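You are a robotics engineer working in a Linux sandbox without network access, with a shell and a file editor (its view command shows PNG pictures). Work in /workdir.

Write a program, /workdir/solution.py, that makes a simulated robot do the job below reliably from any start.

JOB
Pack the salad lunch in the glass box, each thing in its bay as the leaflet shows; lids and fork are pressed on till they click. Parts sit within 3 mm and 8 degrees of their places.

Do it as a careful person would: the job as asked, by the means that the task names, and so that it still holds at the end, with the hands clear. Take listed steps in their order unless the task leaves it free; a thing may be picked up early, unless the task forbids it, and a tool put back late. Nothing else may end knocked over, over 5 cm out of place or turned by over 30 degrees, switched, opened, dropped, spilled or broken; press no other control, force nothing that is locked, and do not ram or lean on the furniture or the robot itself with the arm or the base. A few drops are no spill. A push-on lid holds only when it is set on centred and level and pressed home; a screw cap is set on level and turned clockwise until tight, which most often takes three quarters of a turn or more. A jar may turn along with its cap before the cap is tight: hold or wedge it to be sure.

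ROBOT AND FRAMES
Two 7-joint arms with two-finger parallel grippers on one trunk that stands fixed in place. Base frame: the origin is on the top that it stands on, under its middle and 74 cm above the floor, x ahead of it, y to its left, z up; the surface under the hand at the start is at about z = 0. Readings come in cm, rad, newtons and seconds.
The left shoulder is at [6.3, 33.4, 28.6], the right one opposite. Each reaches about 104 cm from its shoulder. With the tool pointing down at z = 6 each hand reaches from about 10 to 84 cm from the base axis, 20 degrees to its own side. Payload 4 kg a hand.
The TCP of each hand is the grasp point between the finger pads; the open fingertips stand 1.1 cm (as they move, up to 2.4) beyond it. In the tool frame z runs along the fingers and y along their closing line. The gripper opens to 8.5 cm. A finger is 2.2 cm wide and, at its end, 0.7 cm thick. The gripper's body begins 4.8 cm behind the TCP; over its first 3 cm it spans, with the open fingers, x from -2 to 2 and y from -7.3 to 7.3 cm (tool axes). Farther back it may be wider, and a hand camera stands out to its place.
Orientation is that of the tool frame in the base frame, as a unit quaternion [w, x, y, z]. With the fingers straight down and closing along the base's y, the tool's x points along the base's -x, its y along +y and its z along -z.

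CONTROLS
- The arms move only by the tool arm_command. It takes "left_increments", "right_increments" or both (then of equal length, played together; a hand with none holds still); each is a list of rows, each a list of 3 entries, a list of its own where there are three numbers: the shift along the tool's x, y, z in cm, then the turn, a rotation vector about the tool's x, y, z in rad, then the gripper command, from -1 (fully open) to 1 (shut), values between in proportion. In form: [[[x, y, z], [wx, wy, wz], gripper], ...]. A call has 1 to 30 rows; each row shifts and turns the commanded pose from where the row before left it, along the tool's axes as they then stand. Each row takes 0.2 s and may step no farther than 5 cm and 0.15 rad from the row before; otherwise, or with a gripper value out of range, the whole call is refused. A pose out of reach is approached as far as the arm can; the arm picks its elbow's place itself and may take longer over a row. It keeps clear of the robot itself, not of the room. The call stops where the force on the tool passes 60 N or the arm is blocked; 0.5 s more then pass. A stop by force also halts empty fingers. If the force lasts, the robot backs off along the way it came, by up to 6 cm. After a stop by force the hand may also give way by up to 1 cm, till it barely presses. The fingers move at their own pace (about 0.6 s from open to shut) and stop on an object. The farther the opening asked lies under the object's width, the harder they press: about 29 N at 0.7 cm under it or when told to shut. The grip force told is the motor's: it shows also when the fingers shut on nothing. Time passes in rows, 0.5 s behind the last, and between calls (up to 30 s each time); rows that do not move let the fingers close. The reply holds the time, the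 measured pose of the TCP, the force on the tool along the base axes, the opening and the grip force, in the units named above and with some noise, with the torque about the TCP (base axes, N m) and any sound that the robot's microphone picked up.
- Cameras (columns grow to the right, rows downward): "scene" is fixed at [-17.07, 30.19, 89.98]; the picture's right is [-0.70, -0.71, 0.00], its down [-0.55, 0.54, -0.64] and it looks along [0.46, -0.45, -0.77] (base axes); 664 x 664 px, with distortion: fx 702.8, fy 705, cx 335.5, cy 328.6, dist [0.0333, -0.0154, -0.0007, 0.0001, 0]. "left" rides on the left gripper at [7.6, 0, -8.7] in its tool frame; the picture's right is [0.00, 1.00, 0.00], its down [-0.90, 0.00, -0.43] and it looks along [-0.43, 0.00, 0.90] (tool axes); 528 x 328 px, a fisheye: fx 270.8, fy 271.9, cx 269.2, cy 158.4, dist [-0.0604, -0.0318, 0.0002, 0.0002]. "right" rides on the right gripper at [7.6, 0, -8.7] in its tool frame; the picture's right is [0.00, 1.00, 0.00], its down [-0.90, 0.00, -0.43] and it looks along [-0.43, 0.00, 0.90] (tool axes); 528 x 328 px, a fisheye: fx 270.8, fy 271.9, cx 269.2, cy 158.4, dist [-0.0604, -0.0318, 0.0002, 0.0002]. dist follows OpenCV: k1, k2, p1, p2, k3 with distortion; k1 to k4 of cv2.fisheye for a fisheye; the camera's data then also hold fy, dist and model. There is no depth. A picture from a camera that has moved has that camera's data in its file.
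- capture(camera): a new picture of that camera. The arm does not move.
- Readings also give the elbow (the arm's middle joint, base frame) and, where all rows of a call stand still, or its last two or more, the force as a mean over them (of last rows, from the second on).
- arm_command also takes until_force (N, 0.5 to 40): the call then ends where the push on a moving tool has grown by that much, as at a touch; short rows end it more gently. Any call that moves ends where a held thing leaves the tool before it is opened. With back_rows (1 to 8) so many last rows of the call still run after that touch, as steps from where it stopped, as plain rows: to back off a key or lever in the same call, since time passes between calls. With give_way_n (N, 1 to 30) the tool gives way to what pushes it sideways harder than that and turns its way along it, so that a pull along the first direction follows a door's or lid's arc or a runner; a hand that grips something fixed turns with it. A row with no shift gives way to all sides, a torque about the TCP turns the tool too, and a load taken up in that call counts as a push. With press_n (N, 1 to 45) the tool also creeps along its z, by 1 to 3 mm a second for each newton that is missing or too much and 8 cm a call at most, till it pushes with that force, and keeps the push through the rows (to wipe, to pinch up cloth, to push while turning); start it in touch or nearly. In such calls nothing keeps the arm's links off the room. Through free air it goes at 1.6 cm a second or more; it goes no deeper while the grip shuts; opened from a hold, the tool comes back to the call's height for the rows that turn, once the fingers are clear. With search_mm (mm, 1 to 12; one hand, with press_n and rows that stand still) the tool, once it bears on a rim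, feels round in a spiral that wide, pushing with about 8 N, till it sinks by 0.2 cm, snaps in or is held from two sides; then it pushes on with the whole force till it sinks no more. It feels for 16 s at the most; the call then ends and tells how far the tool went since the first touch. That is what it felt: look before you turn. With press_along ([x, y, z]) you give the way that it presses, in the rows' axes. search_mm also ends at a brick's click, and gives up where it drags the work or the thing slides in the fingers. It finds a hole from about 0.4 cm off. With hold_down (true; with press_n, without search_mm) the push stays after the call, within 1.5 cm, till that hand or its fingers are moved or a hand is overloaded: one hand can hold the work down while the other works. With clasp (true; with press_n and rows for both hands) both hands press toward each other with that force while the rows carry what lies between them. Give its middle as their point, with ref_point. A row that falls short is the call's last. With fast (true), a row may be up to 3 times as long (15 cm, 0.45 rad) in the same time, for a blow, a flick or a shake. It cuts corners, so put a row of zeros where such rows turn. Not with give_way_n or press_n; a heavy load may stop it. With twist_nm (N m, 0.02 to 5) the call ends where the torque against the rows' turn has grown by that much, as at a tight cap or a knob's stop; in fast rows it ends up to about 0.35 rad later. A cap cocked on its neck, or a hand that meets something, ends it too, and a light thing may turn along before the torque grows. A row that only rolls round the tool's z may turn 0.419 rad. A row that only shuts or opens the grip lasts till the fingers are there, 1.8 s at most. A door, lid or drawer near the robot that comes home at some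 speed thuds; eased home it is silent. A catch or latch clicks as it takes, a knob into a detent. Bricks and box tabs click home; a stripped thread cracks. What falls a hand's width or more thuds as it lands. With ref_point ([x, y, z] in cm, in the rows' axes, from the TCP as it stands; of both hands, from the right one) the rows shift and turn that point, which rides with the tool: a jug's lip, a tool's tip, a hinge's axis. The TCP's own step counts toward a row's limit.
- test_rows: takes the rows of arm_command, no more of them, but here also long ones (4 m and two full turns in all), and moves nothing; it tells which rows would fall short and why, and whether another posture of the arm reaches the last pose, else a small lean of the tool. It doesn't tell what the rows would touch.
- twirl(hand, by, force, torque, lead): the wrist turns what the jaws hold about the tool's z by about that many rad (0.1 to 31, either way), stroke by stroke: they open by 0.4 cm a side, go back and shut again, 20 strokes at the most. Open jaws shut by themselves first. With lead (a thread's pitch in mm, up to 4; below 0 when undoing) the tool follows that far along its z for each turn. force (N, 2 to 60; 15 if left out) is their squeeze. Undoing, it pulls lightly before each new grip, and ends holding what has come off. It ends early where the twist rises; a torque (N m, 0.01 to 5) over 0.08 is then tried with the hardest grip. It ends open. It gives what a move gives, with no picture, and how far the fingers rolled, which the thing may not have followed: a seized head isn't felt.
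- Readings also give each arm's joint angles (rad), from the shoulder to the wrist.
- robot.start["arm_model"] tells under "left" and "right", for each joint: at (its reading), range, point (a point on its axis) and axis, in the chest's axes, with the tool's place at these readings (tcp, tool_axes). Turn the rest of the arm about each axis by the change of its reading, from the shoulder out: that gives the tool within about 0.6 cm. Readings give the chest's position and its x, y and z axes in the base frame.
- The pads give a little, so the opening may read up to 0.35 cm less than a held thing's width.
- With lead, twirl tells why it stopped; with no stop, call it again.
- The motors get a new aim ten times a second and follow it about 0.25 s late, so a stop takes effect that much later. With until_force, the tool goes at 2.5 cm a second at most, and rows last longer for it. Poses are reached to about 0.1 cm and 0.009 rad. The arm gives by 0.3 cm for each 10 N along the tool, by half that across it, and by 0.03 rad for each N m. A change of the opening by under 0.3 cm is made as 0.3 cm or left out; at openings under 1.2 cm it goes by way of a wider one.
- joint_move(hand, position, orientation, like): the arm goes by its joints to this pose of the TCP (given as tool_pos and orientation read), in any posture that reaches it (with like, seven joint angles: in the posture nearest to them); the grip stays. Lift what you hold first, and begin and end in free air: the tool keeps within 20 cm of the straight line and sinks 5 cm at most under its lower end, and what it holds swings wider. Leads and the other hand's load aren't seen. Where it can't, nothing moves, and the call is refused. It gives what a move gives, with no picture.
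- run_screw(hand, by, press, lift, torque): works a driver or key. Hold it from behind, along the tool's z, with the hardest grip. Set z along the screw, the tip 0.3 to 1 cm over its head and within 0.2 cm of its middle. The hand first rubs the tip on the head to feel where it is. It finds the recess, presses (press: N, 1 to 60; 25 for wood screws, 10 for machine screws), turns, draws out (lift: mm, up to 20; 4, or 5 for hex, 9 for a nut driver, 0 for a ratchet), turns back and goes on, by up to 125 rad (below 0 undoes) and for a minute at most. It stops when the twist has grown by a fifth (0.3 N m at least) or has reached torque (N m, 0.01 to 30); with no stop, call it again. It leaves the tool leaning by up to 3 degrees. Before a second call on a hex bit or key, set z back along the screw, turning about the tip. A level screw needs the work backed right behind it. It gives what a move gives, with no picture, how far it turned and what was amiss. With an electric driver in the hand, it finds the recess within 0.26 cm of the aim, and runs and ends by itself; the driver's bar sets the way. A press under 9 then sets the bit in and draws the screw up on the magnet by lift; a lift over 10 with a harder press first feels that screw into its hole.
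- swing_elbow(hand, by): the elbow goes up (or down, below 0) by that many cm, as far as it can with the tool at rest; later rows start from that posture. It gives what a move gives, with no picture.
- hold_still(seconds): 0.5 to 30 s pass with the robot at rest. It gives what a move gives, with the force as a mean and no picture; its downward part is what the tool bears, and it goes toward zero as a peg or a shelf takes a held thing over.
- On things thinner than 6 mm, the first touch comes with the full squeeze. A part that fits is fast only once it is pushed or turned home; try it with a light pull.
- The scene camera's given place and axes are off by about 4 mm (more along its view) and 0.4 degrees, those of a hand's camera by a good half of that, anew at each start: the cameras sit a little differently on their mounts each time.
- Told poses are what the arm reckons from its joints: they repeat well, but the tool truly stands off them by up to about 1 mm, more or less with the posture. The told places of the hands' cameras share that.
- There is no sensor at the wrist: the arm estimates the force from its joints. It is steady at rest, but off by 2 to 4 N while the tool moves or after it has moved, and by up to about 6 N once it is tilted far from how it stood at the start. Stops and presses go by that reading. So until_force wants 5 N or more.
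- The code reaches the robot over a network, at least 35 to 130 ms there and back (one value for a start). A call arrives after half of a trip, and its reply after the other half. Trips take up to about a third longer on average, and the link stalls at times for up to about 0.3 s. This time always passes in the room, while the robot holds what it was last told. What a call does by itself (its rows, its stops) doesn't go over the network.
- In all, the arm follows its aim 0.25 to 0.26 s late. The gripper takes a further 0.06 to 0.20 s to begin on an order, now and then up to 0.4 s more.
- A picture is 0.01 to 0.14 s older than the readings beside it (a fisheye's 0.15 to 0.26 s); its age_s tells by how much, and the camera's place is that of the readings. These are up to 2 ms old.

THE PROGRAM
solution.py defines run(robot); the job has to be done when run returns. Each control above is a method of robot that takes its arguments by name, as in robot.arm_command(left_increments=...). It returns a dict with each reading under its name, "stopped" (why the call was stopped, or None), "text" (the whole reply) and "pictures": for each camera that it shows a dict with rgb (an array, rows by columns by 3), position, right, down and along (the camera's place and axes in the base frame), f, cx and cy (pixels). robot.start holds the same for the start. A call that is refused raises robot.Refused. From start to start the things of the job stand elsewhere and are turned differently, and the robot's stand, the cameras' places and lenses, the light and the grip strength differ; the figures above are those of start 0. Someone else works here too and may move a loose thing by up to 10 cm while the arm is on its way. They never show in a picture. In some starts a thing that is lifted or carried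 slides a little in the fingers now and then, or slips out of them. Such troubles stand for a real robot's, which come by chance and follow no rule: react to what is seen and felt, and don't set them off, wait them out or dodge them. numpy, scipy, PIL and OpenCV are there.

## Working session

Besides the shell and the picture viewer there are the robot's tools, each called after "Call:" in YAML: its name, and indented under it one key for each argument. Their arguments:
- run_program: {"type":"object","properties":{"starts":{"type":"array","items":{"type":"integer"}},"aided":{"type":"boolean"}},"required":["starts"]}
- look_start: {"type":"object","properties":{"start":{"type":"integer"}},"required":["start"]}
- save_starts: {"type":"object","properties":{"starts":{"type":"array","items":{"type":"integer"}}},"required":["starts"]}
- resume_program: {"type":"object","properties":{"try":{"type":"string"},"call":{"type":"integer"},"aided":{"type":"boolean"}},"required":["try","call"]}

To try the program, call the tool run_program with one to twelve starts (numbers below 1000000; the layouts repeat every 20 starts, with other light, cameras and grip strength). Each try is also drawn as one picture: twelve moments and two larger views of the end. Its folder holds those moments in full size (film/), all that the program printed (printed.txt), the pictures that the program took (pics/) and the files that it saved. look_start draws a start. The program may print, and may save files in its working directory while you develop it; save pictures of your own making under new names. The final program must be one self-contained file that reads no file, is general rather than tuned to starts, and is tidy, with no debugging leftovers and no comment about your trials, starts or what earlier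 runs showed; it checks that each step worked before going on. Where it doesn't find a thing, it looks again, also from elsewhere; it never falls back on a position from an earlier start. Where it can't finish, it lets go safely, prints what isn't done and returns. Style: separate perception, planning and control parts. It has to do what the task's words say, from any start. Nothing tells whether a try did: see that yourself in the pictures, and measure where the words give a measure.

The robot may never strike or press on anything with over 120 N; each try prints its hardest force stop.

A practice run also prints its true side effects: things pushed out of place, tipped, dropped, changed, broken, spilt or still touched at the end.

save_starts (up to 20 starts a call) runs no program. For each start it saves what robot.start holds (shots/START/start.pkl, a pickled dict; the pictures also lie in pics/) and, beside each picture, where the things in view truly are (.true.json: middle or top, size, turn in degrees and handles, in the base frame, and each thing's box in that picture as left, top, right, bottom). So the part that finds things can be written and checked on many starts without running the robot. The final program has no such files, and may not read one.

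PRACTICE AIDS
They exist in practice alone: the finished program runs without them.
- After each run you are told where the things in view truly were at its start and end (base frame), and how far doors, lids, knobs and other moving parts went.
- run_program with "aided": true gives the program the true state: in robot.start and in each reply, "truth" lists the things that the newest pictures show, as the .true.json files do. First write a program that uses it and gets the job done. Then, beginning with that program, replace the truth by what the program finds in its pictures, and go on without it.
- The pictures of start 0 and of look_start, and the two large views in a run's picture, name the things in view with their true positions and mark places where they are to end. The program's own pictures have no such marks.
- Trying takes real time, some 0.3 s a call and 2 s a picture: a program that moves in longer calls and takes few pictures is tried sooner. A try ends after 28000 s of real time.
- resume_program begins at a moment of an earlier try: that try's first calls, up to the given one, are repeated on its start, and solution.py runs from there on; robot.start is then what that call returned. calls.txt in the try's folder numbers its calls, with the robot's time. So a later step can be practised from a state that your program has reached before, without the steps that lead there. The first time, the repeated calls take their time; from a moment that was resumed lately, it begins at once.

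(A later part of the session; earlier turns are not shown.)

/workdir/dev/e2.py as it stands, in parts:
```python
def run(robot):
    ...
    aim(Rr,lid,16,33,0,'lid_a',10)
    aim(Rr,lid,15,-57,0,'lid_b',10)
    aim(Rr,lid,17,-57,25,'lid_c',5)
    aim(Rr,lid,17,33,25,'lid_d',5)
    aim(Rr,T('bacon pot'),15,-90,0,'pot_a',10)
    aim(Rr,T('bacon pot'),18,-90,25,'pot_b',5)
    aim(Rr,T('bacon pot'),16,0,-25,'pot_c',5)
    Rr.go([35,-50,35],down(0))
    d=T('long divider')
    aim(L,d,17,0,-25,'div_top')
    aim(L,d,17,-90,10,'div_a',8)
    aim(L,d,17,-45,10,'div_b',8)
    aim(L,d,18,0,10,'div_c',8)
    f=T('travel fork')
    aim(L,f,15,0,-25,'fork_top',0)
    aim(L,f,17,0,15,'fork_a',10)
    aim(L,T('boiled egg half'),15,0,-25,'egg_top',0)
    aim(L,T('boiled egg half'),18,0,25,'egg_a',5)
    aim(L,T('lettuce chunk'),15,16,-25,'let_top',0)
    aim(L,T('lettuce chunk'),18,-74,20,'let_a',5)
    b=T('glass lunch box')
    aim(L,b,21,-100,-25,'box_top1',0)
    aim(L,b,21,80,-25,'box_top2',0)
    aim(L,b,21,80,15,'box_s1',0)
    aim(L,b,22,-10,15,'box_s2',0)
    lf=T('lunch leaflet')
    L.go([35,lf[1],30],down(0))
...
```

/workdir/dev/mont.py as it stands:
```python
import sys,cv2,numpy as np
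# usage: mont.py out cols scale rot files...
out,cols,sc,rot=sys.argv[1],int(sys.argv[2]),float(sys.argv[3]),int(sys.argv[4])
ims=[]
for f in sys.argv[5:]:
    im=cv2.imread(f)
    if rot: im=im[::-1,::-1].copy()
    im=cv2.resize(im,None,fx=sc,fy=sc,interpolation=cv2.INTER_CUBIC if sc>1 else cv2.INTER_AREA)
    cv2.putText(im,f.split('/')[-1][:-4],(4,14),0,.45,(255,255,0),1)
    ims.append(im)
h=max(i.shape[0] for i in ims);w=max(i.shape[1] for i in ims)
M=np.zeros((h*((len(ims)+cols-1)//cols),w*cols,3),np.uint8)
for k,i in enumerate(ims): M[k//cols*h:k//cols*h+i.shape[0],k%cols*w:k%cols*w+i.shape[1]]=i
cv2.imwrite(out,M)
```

View /workdir/pics/a.png

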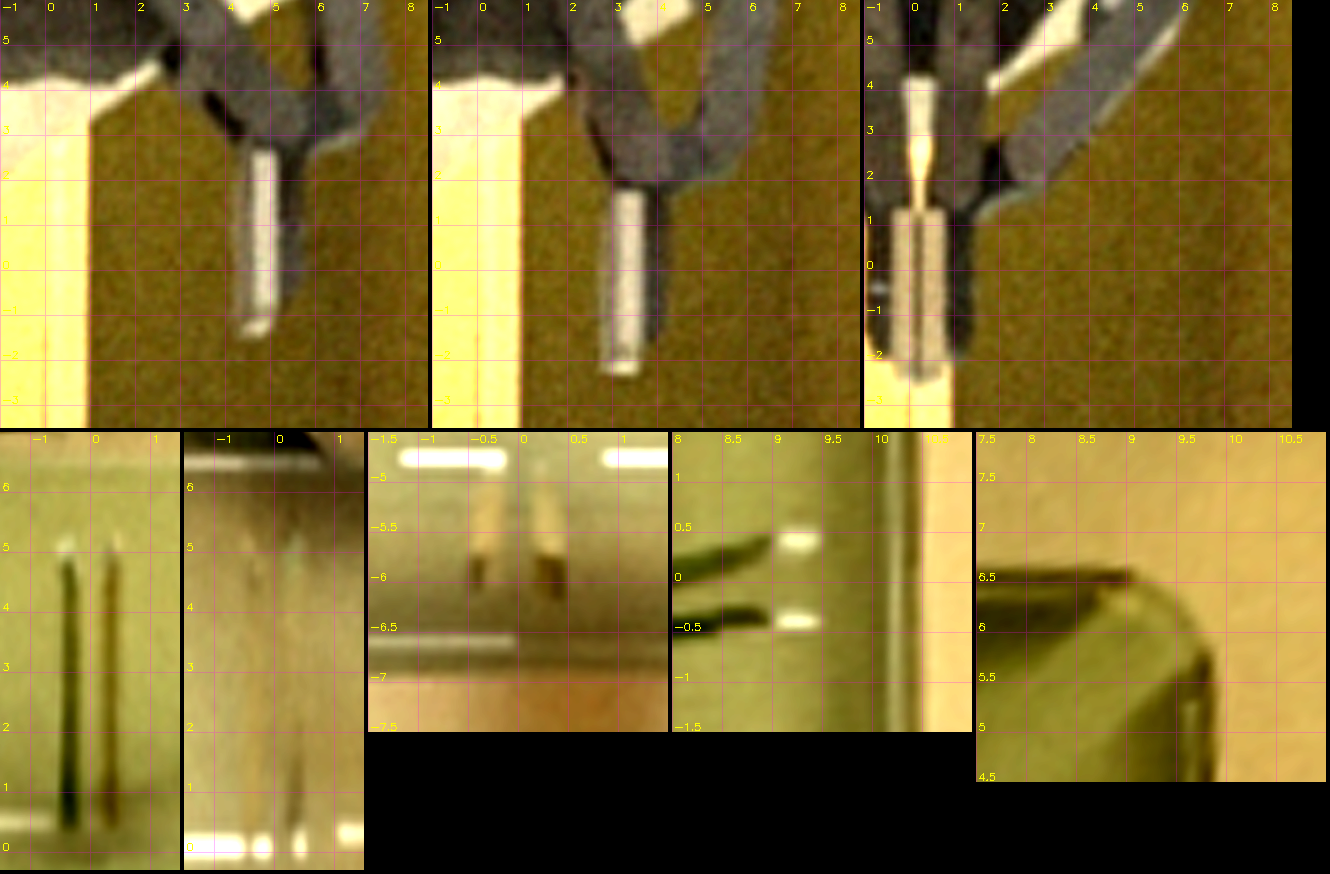

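```bash
cd /workdir/dev; cat > base2.py <<'E'
import math, pickle
import numpy as np, cv2
from scipy.spatial.transform import Rotation as Rot
np.set_printoptions(precision=3,suppress=True,linewidth=200)
def quat_R(q): return Rot.from_quat([q[1],q[2],q[3],q[0]]).as_matrix()
def rotv(v): return Rot.from_rotvec(v).as_matrix()
def logR(R): return Rot.from_matrix(R).as_rotvec()
def rz(a): return rotv([0,0,a])
DOWN=np.diag([-1.,1.,-1.])
def down(yaw_deg=0,pitch_deg=0):
    return rz(math.radians(yaw_deg))@rotv([0,-math.radians(pitch_deg),0])@DOWN
CAM=np.array([7.6,0,-8.7])
def tip(w): return 1.1+math.sqrt(5.75**2-(3.7-(8.54-w)/2)**2)-4.4
def gcmd(w): return max(-1,min(1,1-2*w/8.5))
class Arm:
    def __init__(s,robot,side):
        s.r=robot; s.side=side; s.read(robot.start); s.sync(); s.grip=gcmd(s.open) if robot.start[side+'_gripper_force']<5 else 1
    def sync(s): s.cp,s.cR=s.p.copy(),s.R.copy()
    def read(s,rep):
        s.rep=rep
        s.p=np.array(rep[s.side+'_tool_pos']); s.R=quat_R(rep[s.side+'_orientation'])
        s.f=np.array(rep[s.side+'_force']); s.open=rep[s.side+'_opening']; s.gf=rep[s.side+'_gripper_force']
    def rows(s,p,R,step=4.,turn=.14):
        p=np.array(p,float); w=logR(s.cR.T@R)
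        n=max(1,math.ceil(np.linalg.norm(p-s.cp)/step),math.ceil(np.linalg.norm(w)/turn))
        out=[];Rk=s.cR
        for k in range(n):
            out.append([(Rk.T@(p-s.cp)/n).tolist(),(w/n).tolist(),s.grip]); Rk=Rk@rotv(w/n)
        return out
    def send(s,rows,tag='',**kw):
        for i in range(0,len(rows),30):
            rep=s.r.arm_command(**{s.side+'_increments':rows[i:i+30]},**kw); s.read(rep)
            for d,w,g in rows[i:i+30]: s.cp=s.cp+s.cR@d; s.cR=s.cR@rotv(w)
            if rep['stopped']: break
        known=('time','left_','right_','chest','left joints','right joints')
        extra=[l for l in rep['text'].split('\n') if not l.startswith(known)]
        print(rep['time'],s.side,tag,s.p,'err',s.p-s.cp,logR(s.R@s.cR.T),'f',s.f,'open',s.open,s.gf,extra or '')
        if rep['stopped'] or 'press_n' in kw: s.sync()
        return rep
    def go(s,p,R=None,step=4.,tag='go',**kw):
        return s.send(s.rows(p,s.cR if R is None else R,step),tag,**kw)
    def width(s,w):
        s.grip=gcmd(w); return s.send([[[0,0,0],[0,0,0],s.grip]]*2,'grip %.2f'%w)
    def hold(s,t=.5):
        s.read(s.r.hold_still(seconds=t))
    def shot(s,name,cam=None,wait=True):
        if wait: s.hold()
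        rep=s.r.capture(camera=cam or s.side)
        pic=rep['pictures'][cam or s.side]
        pickle.dump({'pic':pic,'truth':rep.get('truth'),'p':s.p,'R':s.R,'open':s.open},open(name+'.pkl','wb'))
        cv2.imwrite(name+'.png',pic['rgb'][:,:,::-1])
        s.truth=rep.get('truth')
        return pic
    def over(s,p,R,z=16):
        s.go([s.cp[0],s.cp[1],z]); s.go([p[0],p[1],z],R)
def things(robot,name):
    return [t for t in robot.start['truth'] if t['name']==name]
E
cat > e4.py <<'E'
def run(robot):
    L=Arm(robot,'left'); Rr=Arm(robot,'right')
    T=lambda n,i=0: things(robot,n)[i]
    Rr.go([35,-50,35],down(-90))
    by=-10.2; B=lambda x,y,z: np.array([29.42,-9.55,0])+rz(math.radians(by))@[x,y,z]
    print(robot.test_rows(left_increments=[[[10,0,0],[0,0,0],-1],[[60,0,0],[0,0,0],-1],[[0,0,0],[0,0,3],-1]]))
    def rep(a,n): print([ (t['name'],t['centre'],t['yaw'],t['tilt']) for t in a.truth if n in t['name']])
    L.go([35,10,25],down(90))
    for name,i,off,tgt,yaw in (('long divider',0,-1.9,(0,0),by+90),('short divider',0,0,(4.85,0),by+180),('short divider',1,0,(-4.85,0),by+180)):
        d=T(name,i); c=np.array(d['centre']); R=down(d['yaw']+180); ax=-R[:,0]
        L.width(2.2); g=c+off*ax; g[2]=6-1.7+tip(.3)
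        L.over(g,R); L.shot(name[0]+'%d_pre'%i); L.go(g,R,step=2); L.width(0)
        L.go(g+[0,0,3],step=1); L.go(g+[0,0,9]); L.shot(name[0]+'%d_held'%i)
        R=down(yaw); p=B(*tgt,g[2]-1.2+.5)+off*-R[:,0]
        L.over(p,R); L.go(p+[0,0,6.5]); L.shot(name[0]+'%d_over'%i)
        L.go(p+[0,0,-.3],step=.4,until_force=7,tag='insert'); L.shot(name[0]+'%d_in'%i); print('expected',p); rep(L,'divider')
        L.width(1.6); L.go(p+[0,0,8],step=2); L.shot(name[0]+'%d_done'%i); rep(L,'divider')
    for name,w,h,tgt,tipz in (('lettuce chunk',5.5,3.8,(-4.85,3.2),2.4),('boiled egg half',5.5,2.2,(-4.85,-3.2),1.5)):
        d=T(name); c=np.array(d['centre']); R=down(d['yaw']+90)
        L.width(w+1.2); g=c.copy(); g[2]=1.2+tipz+tip(w)
        L.over(g,R); L.go(g,R,step=2)
        for k in (.6,.2,-.1,-.4): L.width(w+k)
        L.go(g+[0,0,3],step=1); L.go(g+[0,0,9]); L.shot(name[0]+'_held')
        R=down(by+90); p=B(*tgt,g[2]-1.2+.5)
        L.over(p,R); L.go(p+[0,0,4]); L.shot(name[0]+'_over')
        L.go(p+[0,0,-.1],step=.4,until_force=6,tag='insert'); L.shot(name[0]+'_in'); print('expected',p); rep(L,name)
        L.width(w+.5); L.go(p+[0,0,8],step=2); L.shot(name[0]+'_done'); rep(L,name); rep(L,'glass')
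E
cat base2.py e4.py > ../solution.py
```

```text
(no output)
```

Call:
run_program:
  starts: [0]
  aided: true

```text
start 0: the program ran to its end; ended at 154 s after 120 calls; force stops 0; side effects: none; picture: runs/006_start0/film.png
truly, at the start (base frame, cm): glass lunch box middle [29.4, -9.6, 3.2], turned 170.0 degrees; long divider middle [34.8, 28.0, 3.6], turned 1.0 degrees; short divider middle [34.9, 22.7, 3.6], turned 1.0 degrees; short divider middle [34.9, 17.4, 3.6], turned 1.0 degrees; lettuce chunk middle [37.0, 7.8, 3.1], turned 16.0 degrees; boiled egg half middle [29.4, 4.4, 2.3], turned 101.0 degrees; dressing pot middle [22.6, -25.6, 2.9], turned -91.0 degrees; bacon pot middle [22.5, -33.1, 2.9], turned -91.0 degrees; pot lid middle [19.9, -41.8, 1.8], turned -26.0 degrees; pot lid middle [29.9, -32.5, 1.8], turned 86.0 degrees; lunch box lid middle [38.6, -48.5, 2.6], turned -147.0 degrees; travel fork middle [24.5, 22.2, 1.7], turned -87.0 degrees; lunch leaflet middle [58.3, -11.8, 13.3], turned -89.0 degrees; prep board middle [31.3, -37.7, 0.6], turned -91.0 degrees; prep board middle [32.9, 17.5, 1.1], turned -89.0 degrees
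truly, at the end (base frame, cm): glass lunch box middle [29.4, -9.6, 3.2], turned 169.0 degrees; long divider middle [29.4, -9.5, 3.1], turned -101.0 degrees; short divider middle [34.2, -10.5, 3.1], turned -10.0 degrees; short divider middle [24.6, -8.6, 3.1], turned -10.0 degrees; lettuce chunk middle [25.2, -5.6, 2.6], turned -10.0 degrees; boiled egg half middle [24.1, -11.9, 1.8], turned -10.0 degrees; dressing pot middle [22.6, -25.6, 2.9], turned -91.0 degrees; bacon pot middle [22.5, -33.1, 2.9], turned -91.0 degrees; pot lid middle [19.9, -41.8, 1.8], turned -26.0 degrees; pot lid middle [29.9, -32.5, 1.8], turned 86.0 degrees; lunch box lid middle [38.6, -48.5, 2.6], turned -147.0 degrees; travel fork middle [24.4, 22.2, 1.7], turned -87.0 degrees; prep board middle [31.3, -37.7, 0.6], turned -91.0 degrees; prep board middle [32.9, 17.5, 1.1], turned -89.0 degrees; lunch leaflet middle [58.3, -11.8, 13.3], turned -89.0 degrees
ected [25.213 -5.542  4.921]
[('lettuce chunk', [25.2, -5.7, 2.6], -10.0, 0)]
119.7 left grip 6.00 [25.2  -5.58  5.23] err [-0.02  0.01  0.  ] [ 0.    -0.    -0.001] f [ 0.4 -1.4 -0.5] open 5.95 0.2 
121.2 left go [25.24 -5.53 12.95] err [0.027 0.012 0.029] [-0.003  0.    -0.001] f [ 0.7 -0.8 -0.5] open 5.95 0.1 
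[('lettuce chunk', [25.2, -5.6, 2.6], -10.0, 0)]
[('glass lunch box', [29.4, -9.6, 3.2], 169.0, 0)]
123.7 left grip 6.70 [25.23 -5.5  12.87] err [ 0.017  0.042 -0.051] [ 0.    -0.    -0.001] f [ 1.1 -1.1 -0.9] open 6.76 0.1 
124.5 left go [25.17 -5.47 16.05] err [-0.043  0.072  0.05 ] [-0.003  0.     0.   ] f [ 1.7 -0.6  1.2] open 6.76 0.0 
128.0 left go [29.43  4.47 16.  ] err [0.03 0.07 0.  ] [-0.     0.002  0.006] f [ 0.8 -1.1  1.1] open 6.76 0.1 
129.8 left go [29.37  4.49  4.66] err [-0.03   0.09  -0.061] [0.004 0.    0.002] f [ 2.  -1.3  1.3] open 6.76 0.1 
131.1 left grip 6.10 [29.38  4.48  4.69] err [-0.02   0.08  -0.031] [0.002 0.    0.002] f [ 1.  -0.6  1.6] open 6.16 0.0 
132.1 left grip 5.70 [29.37  4.49  4.68] err [-0.03   0.09  -0.041] [0.002 0.    0.002] f [ 1.2 -0.6  1.7] open 5.76 0.0 
133.1 left grip 5.40 [29.38  4.49  4.69] err [-0.02   0.09  -0.031] [0.002 0.    0.002] f [ 1.  -0.6  2. ] open 5.49 1.5 
134.4 left grip 5.10 [29.38  4.49  4.71] err [-0.02   0.09  -0.011] [0.002 0.    0.002] f [ 1.1 -0.7  2.4] open 5.43 8.5 
135.8 left go [29.39  4.44  7.69] err [-0.01   0.04  -0.031] [0.002 0.    0.002] f [ 1.5  0.2 -0.1] open 5.43 8.6 
136.9 left go [29.43  4.42 13.75] err [0.03  0.02  0.029] [0.002 0.    0.002] f [ 0.9 -1.2 -0.7] open 5.43 8.1 
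139.0 left go [29.38  4.49 16.03] err [-0.02  0.09  0.03] [0.002 0.    0.004] f [ 0.3 -0.8 -0.7] open 5.43 8.9 
142.4 left go [ 24.13 -11.8   15.92] err [ 0.05   0.041 -0.08 ] [0.006 0.002 0.005] f [0.  0.1 0. ] open 5.43 9.0 
143.5 left go [ 24.14 -11.88   7.96] err [ 0.06  -0.039 -0.061] [ 0.     0.003 -0.002] f [0.7 0.1 2. ] open 5.43 9.1 
147.6 left insert [ 24.14 -11.83   4.19] err [0.06  0.011 0.269] [ 0.     0.003 -0.002] f [0.1 1.4 5.6] open 5.43 8.6 
expected [ 24.08  -11.841   4.021]
[('boiled egg half', [24.1, -11.9, 1.8], -10.0, 0)]
150.5 left grip 6.00 [ 24.14 -11.85   4.21] err [ 0.06  -0.009  0.289] [ 0.002  0.001 -0.002] f [ 0.9 -0.4  1.7] open 6.04 0.1 
152.2 left go [ 24.11 -11.79  12.03] err [0.03  0.051 0.009] [ 0.     0.003 -0.002] f [ 0.   1.5 -0.3] open 6.04 0.0 
[('boiled egg half', [24.1, -11.9, 1.8], -10.0, 0)]
[('glass lunch box', [29.4, -9.6, 3.2], 169.0, 0)]
```

```bash
cd /workdir; D=runs/006_start0; head -2 $D/printed.txt | cut -c1-900; grep -v ' go ' $D/printed.txt | sed -n 3,38p | cut -c1-260; grep ' go ' $D/printed.txt | head -12; grep -n "" $D/calls.txt | tail -2; python3 dev/mont.py pics/a.png 3 1 1 $D/l0_pre.png $D/l0_held.png $D/l0_over.png $D/s0_over.png $D/s1_done.png $D/l_over.png $D/l_in.png $D/b_held.png $D/b_in.png
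```

```text
3.0 right go [ 35.08 -49.99  35.05] err [0.08 0.01 0.05] [-0.001  0.001 -0.003] f [ 2.3 -1.3 -0.8] open 8.52 0.1 
{'stopped': None, 'text': "left hand would fall short: row 2, 3 (row 2: the arm would meet the robot's body; short by 26.4 cm and 0.0 rad; another posture of the arm reaches the last pose)", 'left hand would fall short': "row 2, 3 (row 2: the arm would meet the robot's body; short by 26.4 cm and 0.0 rad; another posture of the arm reaches the last pose)", 'truth': [{'name': 'glass lunch box', 'centre': [29.4, -9.6, 3.2], 'size': [20.0, 13.4, 6.3], 'yaw': 170.0, 'tilt': 0, 'foot_top_z': [0.0, 6.3]}, {'name': 'long divider', 'centre': [34.8, 28.0, 3.6], 'size': [12.3, 1.1, 4.8], 'yaw': 1.0, 'tilt': 0, 'foot_top_z': [1.2, 6.0]}, {'name': 'short divider', 'centre': [34.9, 22.7, 3.6], 'size': [9.2, 0.3, 4.8], 'yaw': 1.0, 'tilt': 0, 'foot_top_z': [1.2, 6.0]}, {'name': 'short divider', 'centre': [34.9, 17.4, 3.6], 'size': [9.2, 0.3, 4.8], 'yaw': 1.0, 'tilt': 0, 'foot_top_z': [1.2, 6.0]}, {'name
16.2 left grip 0.00 [36.7  28.05  6.78] err [0.    0.017 0.045] [-0.004  0.004 -0.001] f [-0.7 -1.   1.4] open 0.33 24.9 
30.6 left insert [ 29.08 -11.41   6.32] err [-0.004  0.01   0.585] [ 0.003 -0.    -0.   ] f [ 0.1 -0.4  2.1] open 0.33 24.6 ["stopped in row 18 (left hand): the force on the tool changed by as much as was asked; the commanded pose now lies on the row's line, a
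expected [ 29.084 -11.42    6.035]
[('long divider', [29.4, -9.6, 3.1], -100.0, 0), ('short divider', [34.9, 22.7, 3.6], 1.0, 0), ('short divider', [34.9, 17.4, 3.6], 1.0, 0)]
33.3 left grip 1.60 [ 29.08 -11.41   6.31] err [ 0.    0.   -0.01] [0. 0. 0.] f [ 0.1 -0.2  1.7] open 1.6 0.1 
[('long divider', [29.4, -9.6, 3.1], -100.0, 0), ('short divider', [34.9, 22.7, 3.6], 1.0, 0), ('short divider', [34.9, 17.4, 3.6], 1.0, 0)]
37.3 left grip 2.20 [ 29.06 -11.35  13.98] err [-0.024  0.07  -0.055] [0. 0. 0.] f [ 2.  -0.3  1.4] open 2.2 0.0 
45.9 left grip 0.00 [34.86 22.75  6.63] err [-0.04   0.05  -0.105] [-0.006  0.002  0.003] f [-0.3 -0.4  0.2] open 0.33 24.7 
60.8 left insert [ 34.23 -10.49   6.12] err [ 0.037 -0.081  0.385] [-0.002  0.002  0.008] f [1.1 0.  1.2] open 0.33 24.2 ["stopped in row 17 (left hand): the force on the tool changed by as much as was asked; the commanded pose now lies on the row's line, as f
expected [ 34.193 -10.409   6.035]
[('long divider', [29.4, -9.6, 3.1], -100.0, 0), ('short divider', [34.2, -10.5, 3.1], -10.0, 0), ('short divider', [34.9, 17.4, 3.6], 1.0, 0)]
63.3 left grip 1.60 [ 34.24 -10.5    6.12] err [ 0.01 -0.01  0.  ] [0. 0. 0.] f [ 1.2 -0.1  0.8] open 1.6 0.0 
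[('long divider', [29.4, -9.6, 3.1], -100.0, 0), ('short divider', [34.2, -10.5, 3.1], -10.0, 0), ('short divider', [34.9, 17.4, 3.6], 1.0, 0)]
67.4 left grip 2.20 [ 34.15 -10.36  14.04] err [-0.043  0.049  0.005] [0. 0. 0.] f [ 0.5 -0.2  1.5] open 2.2 0.0 
75.0 left grip 0.00 [35.05 17.47  6.72] err [ 0.15   0.07  -0.015] [ 0.002 -0.006 -0.003] f [ 0.2 -0.4 -0.2] open 0.33 24.4 
88.7 left insert [24.75 -8.66  6.25] err [0.103 0.031 0.515] [-0.008 -0.003  0.002] f [ 1.5 -1.4  2. ] open 0.33 25.0 ["stopped in row 17 (left hand): the force on the tool changed by as much as was asked; the commanded pose now lies on the row's line, as far 
expected [24.647 -8.691  6.035]
[('long divider', [29.4, -9.5, 3.1], -101.0, 0), ('short divider', [34.2, -10.5, 3.1], -10.0, 0), ('short divider', [24.6, -8.6, 3.1], -10.0, 0)]
91.2 left grip 1.60 [24.74 -8.48  6.23] err [-0.01  0.18 -0.02] [ 0.008 -0.005 -0.006] f [0.7 0.3 1.4] open 1.6 0.1 
[('long divider', [29.4, -9.5, 3.1], -101.0, 0), ('short divider', [34.2, -10.5, 3.1], -10.0, 0), ('short divider', [24.6, -8.6, 3.1], -10.0, 0)]
96.2 left grip 6.70 [24.59 -8.7  14.02] err [-0.057 -0.009 -0.015] [ 0.01   0.001 -0.008] f [-0.7 -1.8 -0.8] open 6.76 0.0 
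102.5 left grip 6.10 [37.02  7.78  5.71] err [ 0.02  -0.02   0.089] [ 0.006  0.001 -0.008] f [-1.4 -0.8  0.1] open 6.16 0.0 
103.8 left grip 5.70 [37.02  7.79  5.7 ] err [ 0.02  -0.01   0.079] [ 0.006  0.001 -0.008] f [-1.3 -0.7  0. ] open 5.76 0.1 
104.8 left grip 5.40 [37.03  7.79  5.73] err [ 0.03  -0.01   0.109] [ 0.006  0.001 -0.008] f [-1.2 -0.4  2.4] open 5.32 24.8 
105.6 left grip 5.10 [37.05  7.8   5.75] err [0.05  0.    0.129] [ 0.006  0.001 -0.008] f [-0.9 -0.6  0.4] open 5.4 8.1 ['stopped in row 1 (left hand): the held thing left the tool; the commanded pose is now the measured one']
117.2 left insert [25.22 -5.59  5.23] err [ 0.007 -0.048  0.409] [-0.003  0.    -0.   ] f [ 0.6 -0.7  1.9] open 5.4 8.8 ["stopped in row 11 (left hand): the force on the tool changed by as much as was asked; the commanded pose now lies on the row's line, as fa
expected [25.213 -5.542  4.921]
[('lettuce chunk', [25.2, -5.7, 2.6], -10.0, 0)]
119.7 left grip 6.00 [25.2  -5.58  5.23] err [-0.02  0.01  0.  ] [ 0.    -0.    -0.001] f [ 0.4 -1.4 -0.5] open 5.95 0.2 
[('lettuce chunk', [25.2, -5.6, 2.6], -10.0, 0)]
[('glass lunch box', [29.4, -9.6, 3.2], 169.0, 0)]
123.7 left grip 6.70 [25.23 -5.5  12.87] err [ 0.017  0.042 -0.051] [ 0.    -0.    -0.001] f [ 1.1 -1.1 -0.9] open 6.76 0.1 
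131.1 left grip 6.10 [29.38  4.48  4.69] err [-0.02   0.08  -0.031] [0.002 0.    0.002] f [ 1.  -0.6  1.6] open 6.16 0.0 
132.1 left grip 5.70 [29.37  4.49  4.68] err [-0.03   0.09  -0.041] [0.002 0.    0.002] f [ 1.2 -0.6  1.7] open 5.76 0.0 
133.1 left grip 5.40 [29.38  4.49  4.69] err [-0.02   0.09  -0.031] [0.002 0.    0.002] f [ 1.  -0.6  2. ] open 5.49 1.5 
134.4 left grip 5.10 [29.38  4.49  4.71] err [-0.02   0.09  -0.011] [0.002 0.    0.002] f [ 1.1 -0.7  2.4] open 5.43 8.5 
3.0 right go [ 35.08 -49.99  35.05] err [0.08 0.01 0.05] [-0.001  0.001 -0.003] f [ 2.3 -1.3 -0.8] open 8.52 0.1 
6.2 left go [34.98 10.03 25.06] err [-0.02  0.03  0.06] [-0.001  0.004  0.003] f [ 1.4 -1.2  1.1] open 8.52 0.1 
8.8 left go [34.97 10.07 15.99] err [-0.03  0.07 -0.01] [-0.001  0.007  0.001] f [-0.4 -1.2  2.4] open 2.2 0.1 
11.9 left go [36.69 28.1  16.04] err [-0.01   0.067  0.04 ] [-0.006  0.002  0.003] f [-0.6  1.5  1.3] open 2.2 0.0 
14.9 left go [36.69 28.06  6.78] err [-0.01   0.027  0.045] [-0.004  0.004 -0.001] f [-0.2 -1.2  0.9] open 2.2 0.1 
17.4 left go [36.72 28.09  9.86] err [0.02  0.057 0.125] [-0.004  0.002  0.001] f [1.9 0.5 0.5] open 0.33 24.2 
18.5 left go [36.7  28.09 15.83] err [0.    0.057 0.095] [-0.004  0.002 -0.001] f [ 0.7 -0.7  0.1] open 0.33 24.6 
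20.6 left go [36.75 28.03 16.03] err [ 0.05  -0.003  0.03 ] [-0.004  0.004 -0.001] f [-0.1  0.9  0.7] open 0.33 24.5 
24.0 left go [ 29.02 -11.4   16.06] err [-0.064  0.02   0.06 ] [ 0.003 -0.    -0.002] f [-0.9 -1.7  0.6] open 0.33 25.1 
24.8 left go [ 29.09 -11.28  12.57] err [0.006 0.14  0.035] [ 0.003 -0.    -0.   ] f [ 0.7  1.2 -0.3] open 0.33 24.5 
34.7 left go [ 29.05 -11.34  14.03] err [-0.034  0.08  -0.005] [-0.003  0.     0.   ] f [ 1.9 -0.2  1.1] open 1.6 0.0 
38.3 left go [ 29.12 -11.37  16.  ] err [0.036 0.05  0.   ] [-0.003 -0.003 -0.   ] f [ 1.2 -0.3  1.4] open 2.2 0.1 
119:119 153.3 s hold_still
120:120 153.4 s capture
```

View /workdir/pics/a.png

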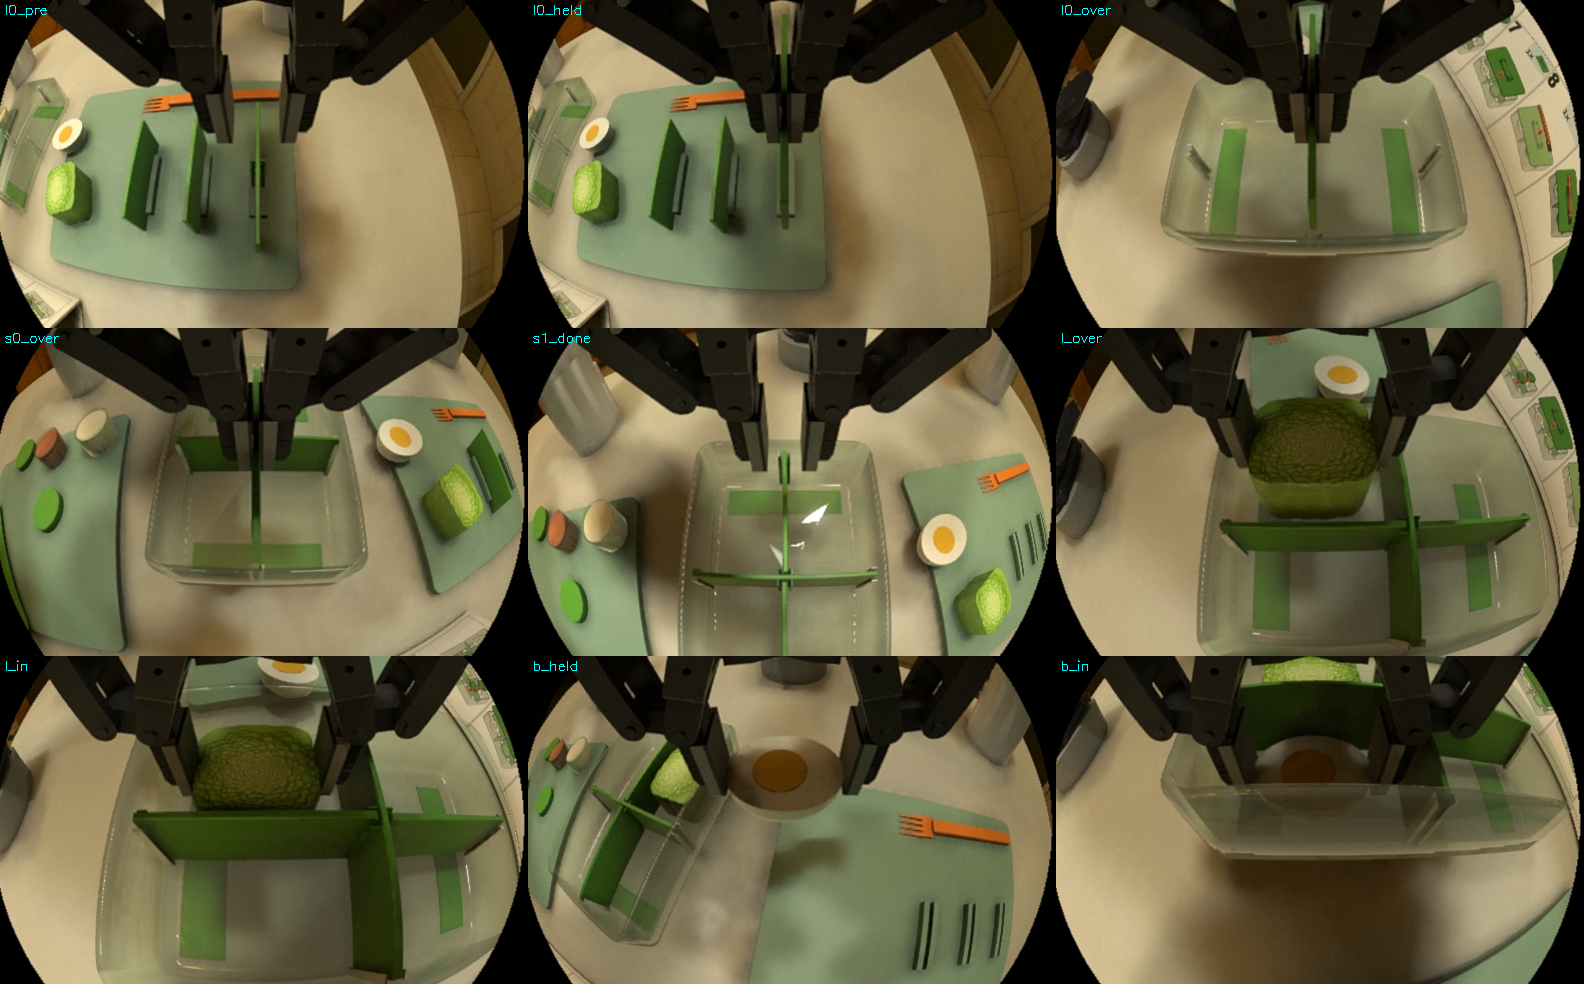

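```bash
cd /workdir/dev; grep -o '"stopped in row 18.*' ../runs/006_start0/printed.txt; cat > e5.py <<'E'
def run(robot):
    L=Arm(robot,'left'); Rr=Arm(robot,'right')
    by=-10.6; B=lambda x,y,z: np.array([29.42,-9.55,0])+rz(math.radians(by))@[x,y,z]
    def rep(a,n): print([ (t['name'],t['centre'],t['yaw'],t['tilt']) for t in a.truth if n in t['name']])
    Rr.go([40,-65,35],down(-90))
    for name,c,tgt in (('dressing pot',(22.6,-25.6),(4.85,3.2)),('bacon pot',(22.5,-33.1),(4.85,-3.2))):
        R=down(by+90); w=4.3
        L.width(5.6); g=np.r_[c,1.2+1.5+tip(w)]
        L.over(g,R); L.shot(name[0]+'_pre'); L.go(g,R,step=2); L.width(3.5)
        L.go(g+[0,0,3],step=1); L.go(g+[0,0,9]); L.shot(name[0]+'_held')
        p=B(*tgt,g[2]-1.2+.7)
        L.over(p,R); L.go(p+[0,0,4])
        L.go(p+[0,0,-.3],step=.4,until_force=6,tag='insert'); L.shot(name[0]+'_in'); print('expected',p); rep(L,name)
        L.width(w+.7); L.go(p+[0,0,8],step=2); L.shot(name[0]+'_done'); rep(L,name)
    def lid(A,c,tgt,R,Rp,k):
        w=5.0; A.width(6.3); g=np.r_[c,1.2+.2]-R[:,2]*tip(w)+[0,0,1.1*abs(R[2,0])]
        A.over(g,R); A.shot('pl%d_pre'%k); A.go(g,R,step=2); A.width(4.3)
        A.go(g+[0,0,3],step=1); A.go(g+[0,0,9]); A.shot('pl%d_held'%k)
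        off=Rp@R.T@(g-np.r_[c,1.2]); p=B(*tgt,4.1)+off
        A.over(p,Rp); A.go(p+[0,0,2]); A.shot('pl%d_over'%k)
        A.go(p+[0,0,-1.5],step=.3,until_force=6,tag='touch'); print('rim at',p)
        A.shot('pl%d_touch'%k); rep(A,'pot')
        for F in (10,15,20,25):
            A.send([[[0,0,0],[0,0,0],A.grip]]*4,'press%d'%F,press_n=F,press_along=(A.cR.T@[0,0,-1]).tolist())
        A.shot('pl%d_in'%k); rep(A,'pot')
        A.width(w+.7); A.go(p+[0,0,8],step=2); A.shot('pl%d_done'%k); rep(A,'pot')
    lid(L,(29.9,-32.5),(4.85,3.2),down(by+90),down(by+90),0)
    L.go([35,25,25],down(90))
    Rr.go([32,-48,16],down(-90))
    for yaw in (-32+180,-32+90,-32-90):
      for t in (0,10,15,20,25,30):
        lean=rz(math.radians(-32))@rotv([0,math.radians(t),0])@rz(math.radians(32))
        R=lean@down(yaw if yaw<100 else yaw-360+1); g=np.array([19.9,-41.8,1.4])-R[:,2]*2.1
        w=logR(Rr.cR.T@R); 
        rows=[[(Rr.cR.T@(g+[0,0,10]-Rr.cp)).tolist(),w.tolist(),-1],[(R.T@[0,0,-10]).tolist(),[0,0,0],-1]]
        print(yaw,t,robot.test_rows(right_increments=rows)['text'])
    R=rz(math.radians(-32))@rotv([0,math.radians(25),0])@rz(math.radians(32))@down(-32-180)
    Rr.go([32,-48,16],down(-170))
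    lid(Rr,(19.9,-41.8),(4.85,-3.2),R,rz(math.radians(by-90+32+180))@R,1)
    A=Rr; R=down(33-180); A.width(4); g=np.array([38.6,-48.5,3.9-.5-1.0+.2+tip(2.2)])
    A.over(g,R); A.shot('lid_pre'); A.go(g+[0,0,1.5],step=2); A.width(2.8); A.go(g+[0,0,-1],step=.3,until_force=6,tag='touchlid'); z0=A.p[2]; A.go(A.cp+[0,0,.2]); A.width(0); z1=A.p[2]
    A.go(g+[0,0,3],step=1); A.go(g+[0,0,9]); A.shot('lid_held')
    R=down(by+180); p=B(0,0,z1-1.2+6.3)
    A.over(p,R,z=18); A.go(p+[0,0,2]); A.shot('lid_over')
    A.go(p+[0,0,-1.5],step=.3,until_force=6,tag='touch'); print('rim at',p); A.shot('lid_touch'); rep(A,'box')
    for F in (10,15,20,25,35):
        A.send([[[0,0,0],[0,0,0],A.grip]]*4,'press%d'%F,press_n=F)
    A.shot('lid_in'); rep(A,'box'); A.width(3.5); A.go(p+[0,0,8],step=2); A.shot('lid_done'); rep(A,'box')
    Rr.go([35,-50,25],down(-90))
    A=L; R=down(93); A.width(3); g=np.array([24.45,22.2,1.2+.15+tip(1.4)])+rz(math.radians(-87))@[-1,0,0]
    A.over(g,R); A.shot('fork_pre'); A.go(g,step=2); A.width(0)
    A.go(g+[0,0,3],step=1); A.go(g+[0,0,9]); A.shot('fork_held')
    R=down(by+180); p=B(-1+.1,0,g[2]-1.2+8)
    A.over(p,R,z=18); A.go(p+[0,0,2]); A.shot('fork_over')
    A.go(p+[0,0,-1.5],step=.3,until_force=6,tag='touch'); print('8 at',p); A.shot('fork_touch'); rep(A,'fork')
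    for F in (10,15,20,25):
        A.send([[[0,0,0],[0,0,0],A.grip]]*4,'press%d'%F,press_n=F)
    A.shot('fork_in'); rep(A,'fork'); A.width(2.5); A.go(p+[0,0,8],step=2); A.shot('fork_done'); rep(A,'')
E
cat base2.py e5.py > ../solution.py
```

```text
"stopped in row 18 (left hand): the force on the tool changed by as much as was asked; the commanded pose now lies on the row's line, as far along as the tool got"]
```

Call:
resume_program:
  try: "runs/006_start0"
  call: 120
  aided: true

```text
start 0: the program ran to its end; ended at 346 s after 185 calls; force stops 1, the hardest at 75 N; side effects: none; picture: runs/007_start0/film.png
truly, at the start (base frame, cm): glass lunch box middle [29.4, -9.6, 3.2], turned 170.0 degrees; long divider middle [34.8, 28.0, 3.6], turned 1.0 degrees; short divider middle [34.9, 22.7, 3.6], turned 1.0 degrees; short divider middle [34.9, 17.4, 3.6], turned 1.0 degrees; lettuce chunk middle [37.0, 7.8, 3.1], turned 16.0 degrees; boiled egg half middle [29.4, 4.4, 2.3], turned 101.0 degrees; dressing pot middle [22.6, -25.6, 2.9], turned -91.0 degrees; bacon pot middle [22.5, -33.1, 2.9], turned -91.0 degrees; pot lid middle [19.9, -41.8, 1.8], turned -26.0 degrees; pot lid middle [29.9, -32.5, 1.8], turned 86.0 degrees; lunch box lid middle [38.6, -48.5, 2.6], turned -147.0 degrees; travel fork middle [24.5, 22.2, 1.7], turned -87.0 degrees; lunch leaflet middle [58.3, -11.8, 13.3], turned -89.0 degrees; prep board middle [31.3, -37.7, 0.6], turned -91.0 degrees; prep board middle [32.9, 17.5, 1.1], turned -89.0 degrees
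truly, at the end (base frame, cm): glass lunch box middle [29.3, -10.6, 3.2], turned 168.0 degrees; long divider middle [29.3, -10.7, 3.1], turned -102.0 degrees; short divider middle [34.0, -11.7, 3.1], turned -12.0 degrees; short divider middle [24.5, -9.6, 3.1], turned -13.0 degrees; lettuce chunk middle [25.1, -6.7, 2.6], turned -12.0 degrees; boiled egg half middle [23.9, -12.7, 1.8], turned -12.0 degrees; dressing pot middle [34.7, -8.9, 2.4], turned -93.0 degrees; bacon pot middle [22.5, -33.1, 2.9], turned -91.0 degrees; pot lid middle [19.9, -41.8, 1.8], turned -26.0 degrees; pot lid middle [29.9, -32.5, 1.8], turned 86.0 degrees; lunch box lid middle [38.6, -48.5, 2.6], turned -147.0 degrees; travel fork middle [24.4, 22.2, 1.7], turned -87.0 degrees; lunch leaflet middle [58.3, -11.8, 13.3], turned -89.0 degrees; prep board middle [32.9, 17.5, 1.1], turned -89.0 degrees; prep board middle [31.3, -37.7, 0.6], turned -91.0 degrees
0.091  5.521] [-0.004 -0.007 -0.004] f [0.5 0.7 1.6] open 0.0 23.9 ['stops so far: 4, the hardest at 75 N']
324.9 left go [24.29 23.35 23.58] err [-0.108  0.151  5.58 ] [-0.005 -0.011 -0.004] f [ 0.8  0.5 -0.1] open 0.0 23.9 ['stops so far: 4, the hardest at 75 N']
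327.7 left go [28.43 -9.22 23.61] err [-0.105  0.164  5.61 ] [ 0.004 -0.004  0.001] f [-0.1 -0.7  0.8] open 0.0 22.7 ['stops so far: 4, the hardest at 75 N']
328.7 left go [28.53 -9.22 18.23] err [-0.005  0.164  5.631] [ 0.002 -0.004  0.001] f [1.9 0.5 3.5] open 0.0 23.6 ['stops so far: 4, the hardest at 75 N']
333.1 left touch [28.49 -9.27 14.7 ] err [-0.045  0.114  5.601] [ 0.001 -0.006 -0.001] f [-0.1 -1.2  0.3] open 0.0 23.0 ['stops so far: 4, the hardest at 75 N']
8 at [28.535 -9.384 10.599]
[('travel fork', [24.4, 22.2, 1.7], -87.0, 0)]
335.8 left press10 [28.53 -9.23 13.48] err [-0.005  0.154  4.381] [ 0.001 -0.006 -0.001] f [0.8 1.2 1.7] open 0.0 22.9 ['stops so far: 4, the hardest at 75 N']
337.2 left press15 [28.53 -9.23 11.76] err [ 0.    0.   -1.72] [0. 0. 0.] f [-0.5  0.3  1.1] open 0.0 23.2 ['stops so far: 4, the hardest at 75 N']
338.7 left press20 [28.57 -9.25  9.85] err [ 0.04 -0.02 -1.91] [0. 0. 0.] f [ 1.1 -0.1  1. ] open 0.0 23.5 ['stops so far: 4, the hardest at 75 N']
340.1 left press25 [28.59 -9.31  7.88] err [ 0.02 -0.06 -1.97] [-0.    -0.002 -0.   ] f [-0.4 -0.1  6.5] open 0.0 19.2 ['stops so far: 4, the hardest at 75 N']
[('travel fork', [24.4, 22.2, 1.7], -87.0, 0)]
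343.2 left grip 2.50 [28.59 -9.31  7.89] err [0.   0.   0.01] [0.    0.002 0.   ] f [ 0.7 -0.2  0.8] open 2.48 0.2 ['stops so far: 4, the hardest at 75 N']
345.1 left go [28.47 -9.36 18.43] err [-0.065  0.024 -0.169] [0.    0.002 0.   ] f [ 0.7 -0.5 -0.1] open 2.48 0.0 ['stops so far: 4, the hardest at 75 N']
[('glass lunch box', [29.3, -10.6, 3.2], 168.0, 0), ('long divider', [29.3, -10.7, 3.1], -102.0, 0), ('short divider', [34.0, -11.7, 3.1], -12.0, 0), ('short divider', [24.5, -9.6, 3.1], -13.0, 0), ('lettuce chunk', [25.1, -6.7, 2.6], -12.0, 0), ('boiled egg half', [23.9, -12.7, 1.8], -12.0, 0), ('dressing pot', [34.7, -8.9, 2.4], -93.0, 0), ('bacon pot', [22.5, -33.1, 2.9], -91.0, 0), ('pot lid', [19.9, -41.8, 1.8], -26.0, 0), ('pot lid', [29.9, -32.5, 1.8], 86.0, 0), ('lunch box lid', [38.6, -48.5, 2.6], -147.0, 0), ('travel fork', [24.4, 22.2, 1.7], -87.0, 0), ('lunch leaflet', [58.3, -11.8, 13.3], -89.0, 0), ('prep board', [32.9, 17.5, 1.1], -89.0, 0), ('prep board', [31.3, -37.7, 0.6], -91.0, 0)]
```

```bash
cd /workdir; D=runs/007_start0; sed "s/\['stops so far[^]]*\]//" $D/printed.txt | sed -n '1,26p' | cut -c1-330; grep -E "^-?[0-9]+ [0-9]+ " $D/printed.txt | cut -c1-200
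```

```text
154.9 right go [ 39.27 -63.13  34.96] err [-0.73  1.87 -0.04] [-0.     0.003 -0.   ] f [-0.6 -0.2 -1.1] open 8.52 0.1 ['right hand out of reach, approached as far as the arm can: row 4 (row 4: joint 6, 7 at its end (1 is at the shoulder); short by 2.0 cm and 0.0 rad)']
156.1 left grip 5.60 [ 24.1  -11.79  12.01] err [ 0.   -0.02  0.02] [0. 0. 0.] f [0.3 1.6 0.2] open 5.64 0.1 
157.2 left go [ 24.15 -11.8   16.06] err [ 0.05 -0.03  0.06] [-0.001  0.002  0.   ] f [ 1.  -0.6  1. ] open 5.64 0.1 
158.6 left go [ 22.65 -25.43  15.93] err [ 0.05  0.17 -0.07] [0.004 0.001 0.005] f [ 0.1 -0.3  1.9] open 5.64 0.0 ['left hand out of reach, approached as far as the arm can: row 4 (row 4: the arm would meet the other arm; short by 0.3 cm and 0.0 rad)']
162.6 left go [ 22.74 -25.39   4.9 ] err [ 0.14   0.21  -0.029] [0.004 0.001 0.005] f [-0.9 -0.7  1.2] open 5.64 0.1 
164.6 left grip 3.50 [ 22.76 -25.37   4.87] err [ 0.16   0.23  -0.059] [0.002 0.001 0.005] f [-0.8 -1.   0.2] open 4.28 28.3 
165.9 left go [ 22.64 -25.33   7.9 ] err [ 0.04   0.27  -0.029] [0.002 0.001 0.005] f [ 1.6 -0.4 -1. ] open 4.28 27.7 
166.9 left go [ 22.69 -25.32  13.89] err [ 0.09   0.28  -0.039] [0.003 0.003 0.005] f [ 0.8  0.7 -1.3] open 4.28 27.6 
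169.1 left go [ 22.65 -25.3   15.91] err [ 0.05  0.3  -0.09] [0.004 0.001 0.005] f [ 0.4 -1.4 -0.1] open 4.28 28.1 
171.1 left go [34.8  -7.01 16.02] err [0.024 0.287 0.02 ] [0.002 0.001 0.005] f [ 0.2 -0.1  0.5] open 4.28 28.2 
172.1 left go [34.83 -7.05  8.48] err [0.054 0.247 0.051] [ 0.003 -0.     0.005] f [-1.3 -1.4  0.5] open 4.28 28.7 
175.3 left insert [34.8  -7.01  4.36] err [0.024 0.287 0.231] [0.003 0.003 0.005] f [-1.3 -0.8  1.8] open 4.28 28.1 ["stopped in row 11 (left hand): the force on the tool changed by as much as was asked; the commanded pose now lies on the row's line, as far along as the tool got"]
expected [34.776 -7.297  4.429]
[('dressing pot', [34.8, -7.3, 2.4], -91.0, 0)]
177.8 left grip 5.00 [34.81 -7.02  4.35] err [ 0.01 -0.01 -0.01] [-0.002 -0.001  0.   ] f [-1.1 -1.   1.3] open 5.04 0.1 
179.5 left go [34.69 -7.25 12.39] err [-0.086  0.047 -0.039] [-0.002 -0.001  0.   ] f [1.6 0.2 1.2] open 5.04 0.1 
[('dressing pot', [34.8, -7.3, 2.4], -91.0, 0)]
182.0 left grip 5.60 [34.68 -7.25 12.41] err [-0.096  0.047 -0.019] [-0.002 -0.001  0.   ] f [ 1.7 -0.2  1.2] open 5.64 0.1 
182.9 left go [34.74 -7.33 16.01] err [-0.036 -0.033  0.01 ] [-0.003 -0.003 -0.002] f [-0.5 -0.6  0.9] open 5.64 0.1 
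184.9 left go [ 26.25 -24.9   15.98] err [ 3.75  8.2  -0.02] [ 0.001 -0.002  0.004] f [ 1.  -2.4 -0.2] open 5.64 0.1 ['left hand out of reach, approached as far as the arm can: row 6 (row 6: the arm would meet the other arm; short by 1.9 cm and 0.0 rad)']
188.0 left go [ 26.32 -24.87   4.93] err [3.82  8.23  0.001] [ 0.001 -0.002  0.004] f [-0.9 -1.2  2.7] open 5.64 0.0 
189.5 left grip 3.50 [ 26.34 -24.89   4.92] err [ 3.84   8.21  -0.009] [-0.    -0.003  0.004] f [-0.4 -1.2  2.4] open 3.56 0.1 
190.9 left go [ 26.35 -24.86   7.94] err [3.85  8.24  0.011] [-0.    -0.003  0.004] f [-1.5 -1.7  0.4] open 3.56 0.1 
191.9 left go [ 26.32 -24.86  13.92] err [ 3.82   8.24  -0.009] [-0.    -0.003  0.004] f [ 1.1 -0.1  1. ] open 3.56 0.1 
194.1 left go [ 26.3  -24.89  15.98] err [ 3.8   8.21 -0.02] [-0.     0.     0.004] f [ 0.7 -0.2 -0.8] open 3.56 0.1 
195.9 left go [37.4 -5.2 16. ] err [3.801 8.388 0.   ] [-0.006  0.001  0.001] f [0.3 0.  0.3] open 3.56 0.2 
148 0 right hand would fall short: row 1, 2 (row 1: joint 6, 7 at its end (1 is at the shoulder); short by 8.8 cm and 1.379 rad; no clear posture reaches the last pose from here; it does with the tool
148 10 right hand would fall short: row 1, 2 (row 1: joint 6, 7 at its end (1 is at the shoulder); short by 9.2 cm and 1.466 rad; no clear posture reaches the last pose from here; it does with the too
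148 15 right hand would fall short: row 1, 2 (row 1: joint 6, 7 at its end (1 is at the shoulder); short by 9.3 cm and 1.501 rad; another posture of the arm reaches the last pose)
148 20 right hand would fall short: row 1, 2 (row 1: joint 6, 7 at its end (1 is at the shoulder); short by 9.4 cm and 1.536 rad; another posture of the arm reaches the last pose)
148 25 right hand would fall short: row 1, 2 (row 1: joint 6, 7 at its end (1 is at the shoulder); short by 9.5 cm and 1.571 rad; another posture of the arm reaches the last pose)
148 30 right hand would fall short: row 1, 2 (row 1: joint 6, 7 at its end (1 is at the shoulder); short by 9.4 cm and 1.588 rad; another posture of the arm reaches the last pose)
58 0 right hand would fall short: row 1, 2 (row 1: the arm would meet the robot's body; short by 4.0 cm and 0.75 rad; no clear posture reaches the last pose from here; it does with the tool turned by 
58 10 right hand would fall short: row 2 (row 2: joint 4 at its end (1 is at the shoulder); short by 9.0 cm and 0.0 rad; no clear posture reaches the last pose from here; it does with the tool turned 
58 15 every row is in reach
58 20 every row is in reach
58 25 every row is in reach
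58 30 every row is in reach
-122 0 right hand would fall short: row 1, 2 (row 1: joint 4 at its end (1 is at the shoulder); short by 4.3 cm and 0.175 rad; no clear posture reaches the last pose from here; it does with the tool t
-122 10 right hand would fall short: row 1, 2 (row 1: the arm would meet the robot's body; short by 2.1 cm and 0.087 rad; no clear posture reaches the last pose from here; it does with the tool turned
-122 15 right hand would fall short: row 1, 2 (row 1: the arm would meet the robot's body; short by 1.2 cm and 0.052 rad; another posture of the arm reaches the last pose)
-122 20 every row is in reach
-122 25 every row is in reach
-122 30 every row is in reach
```

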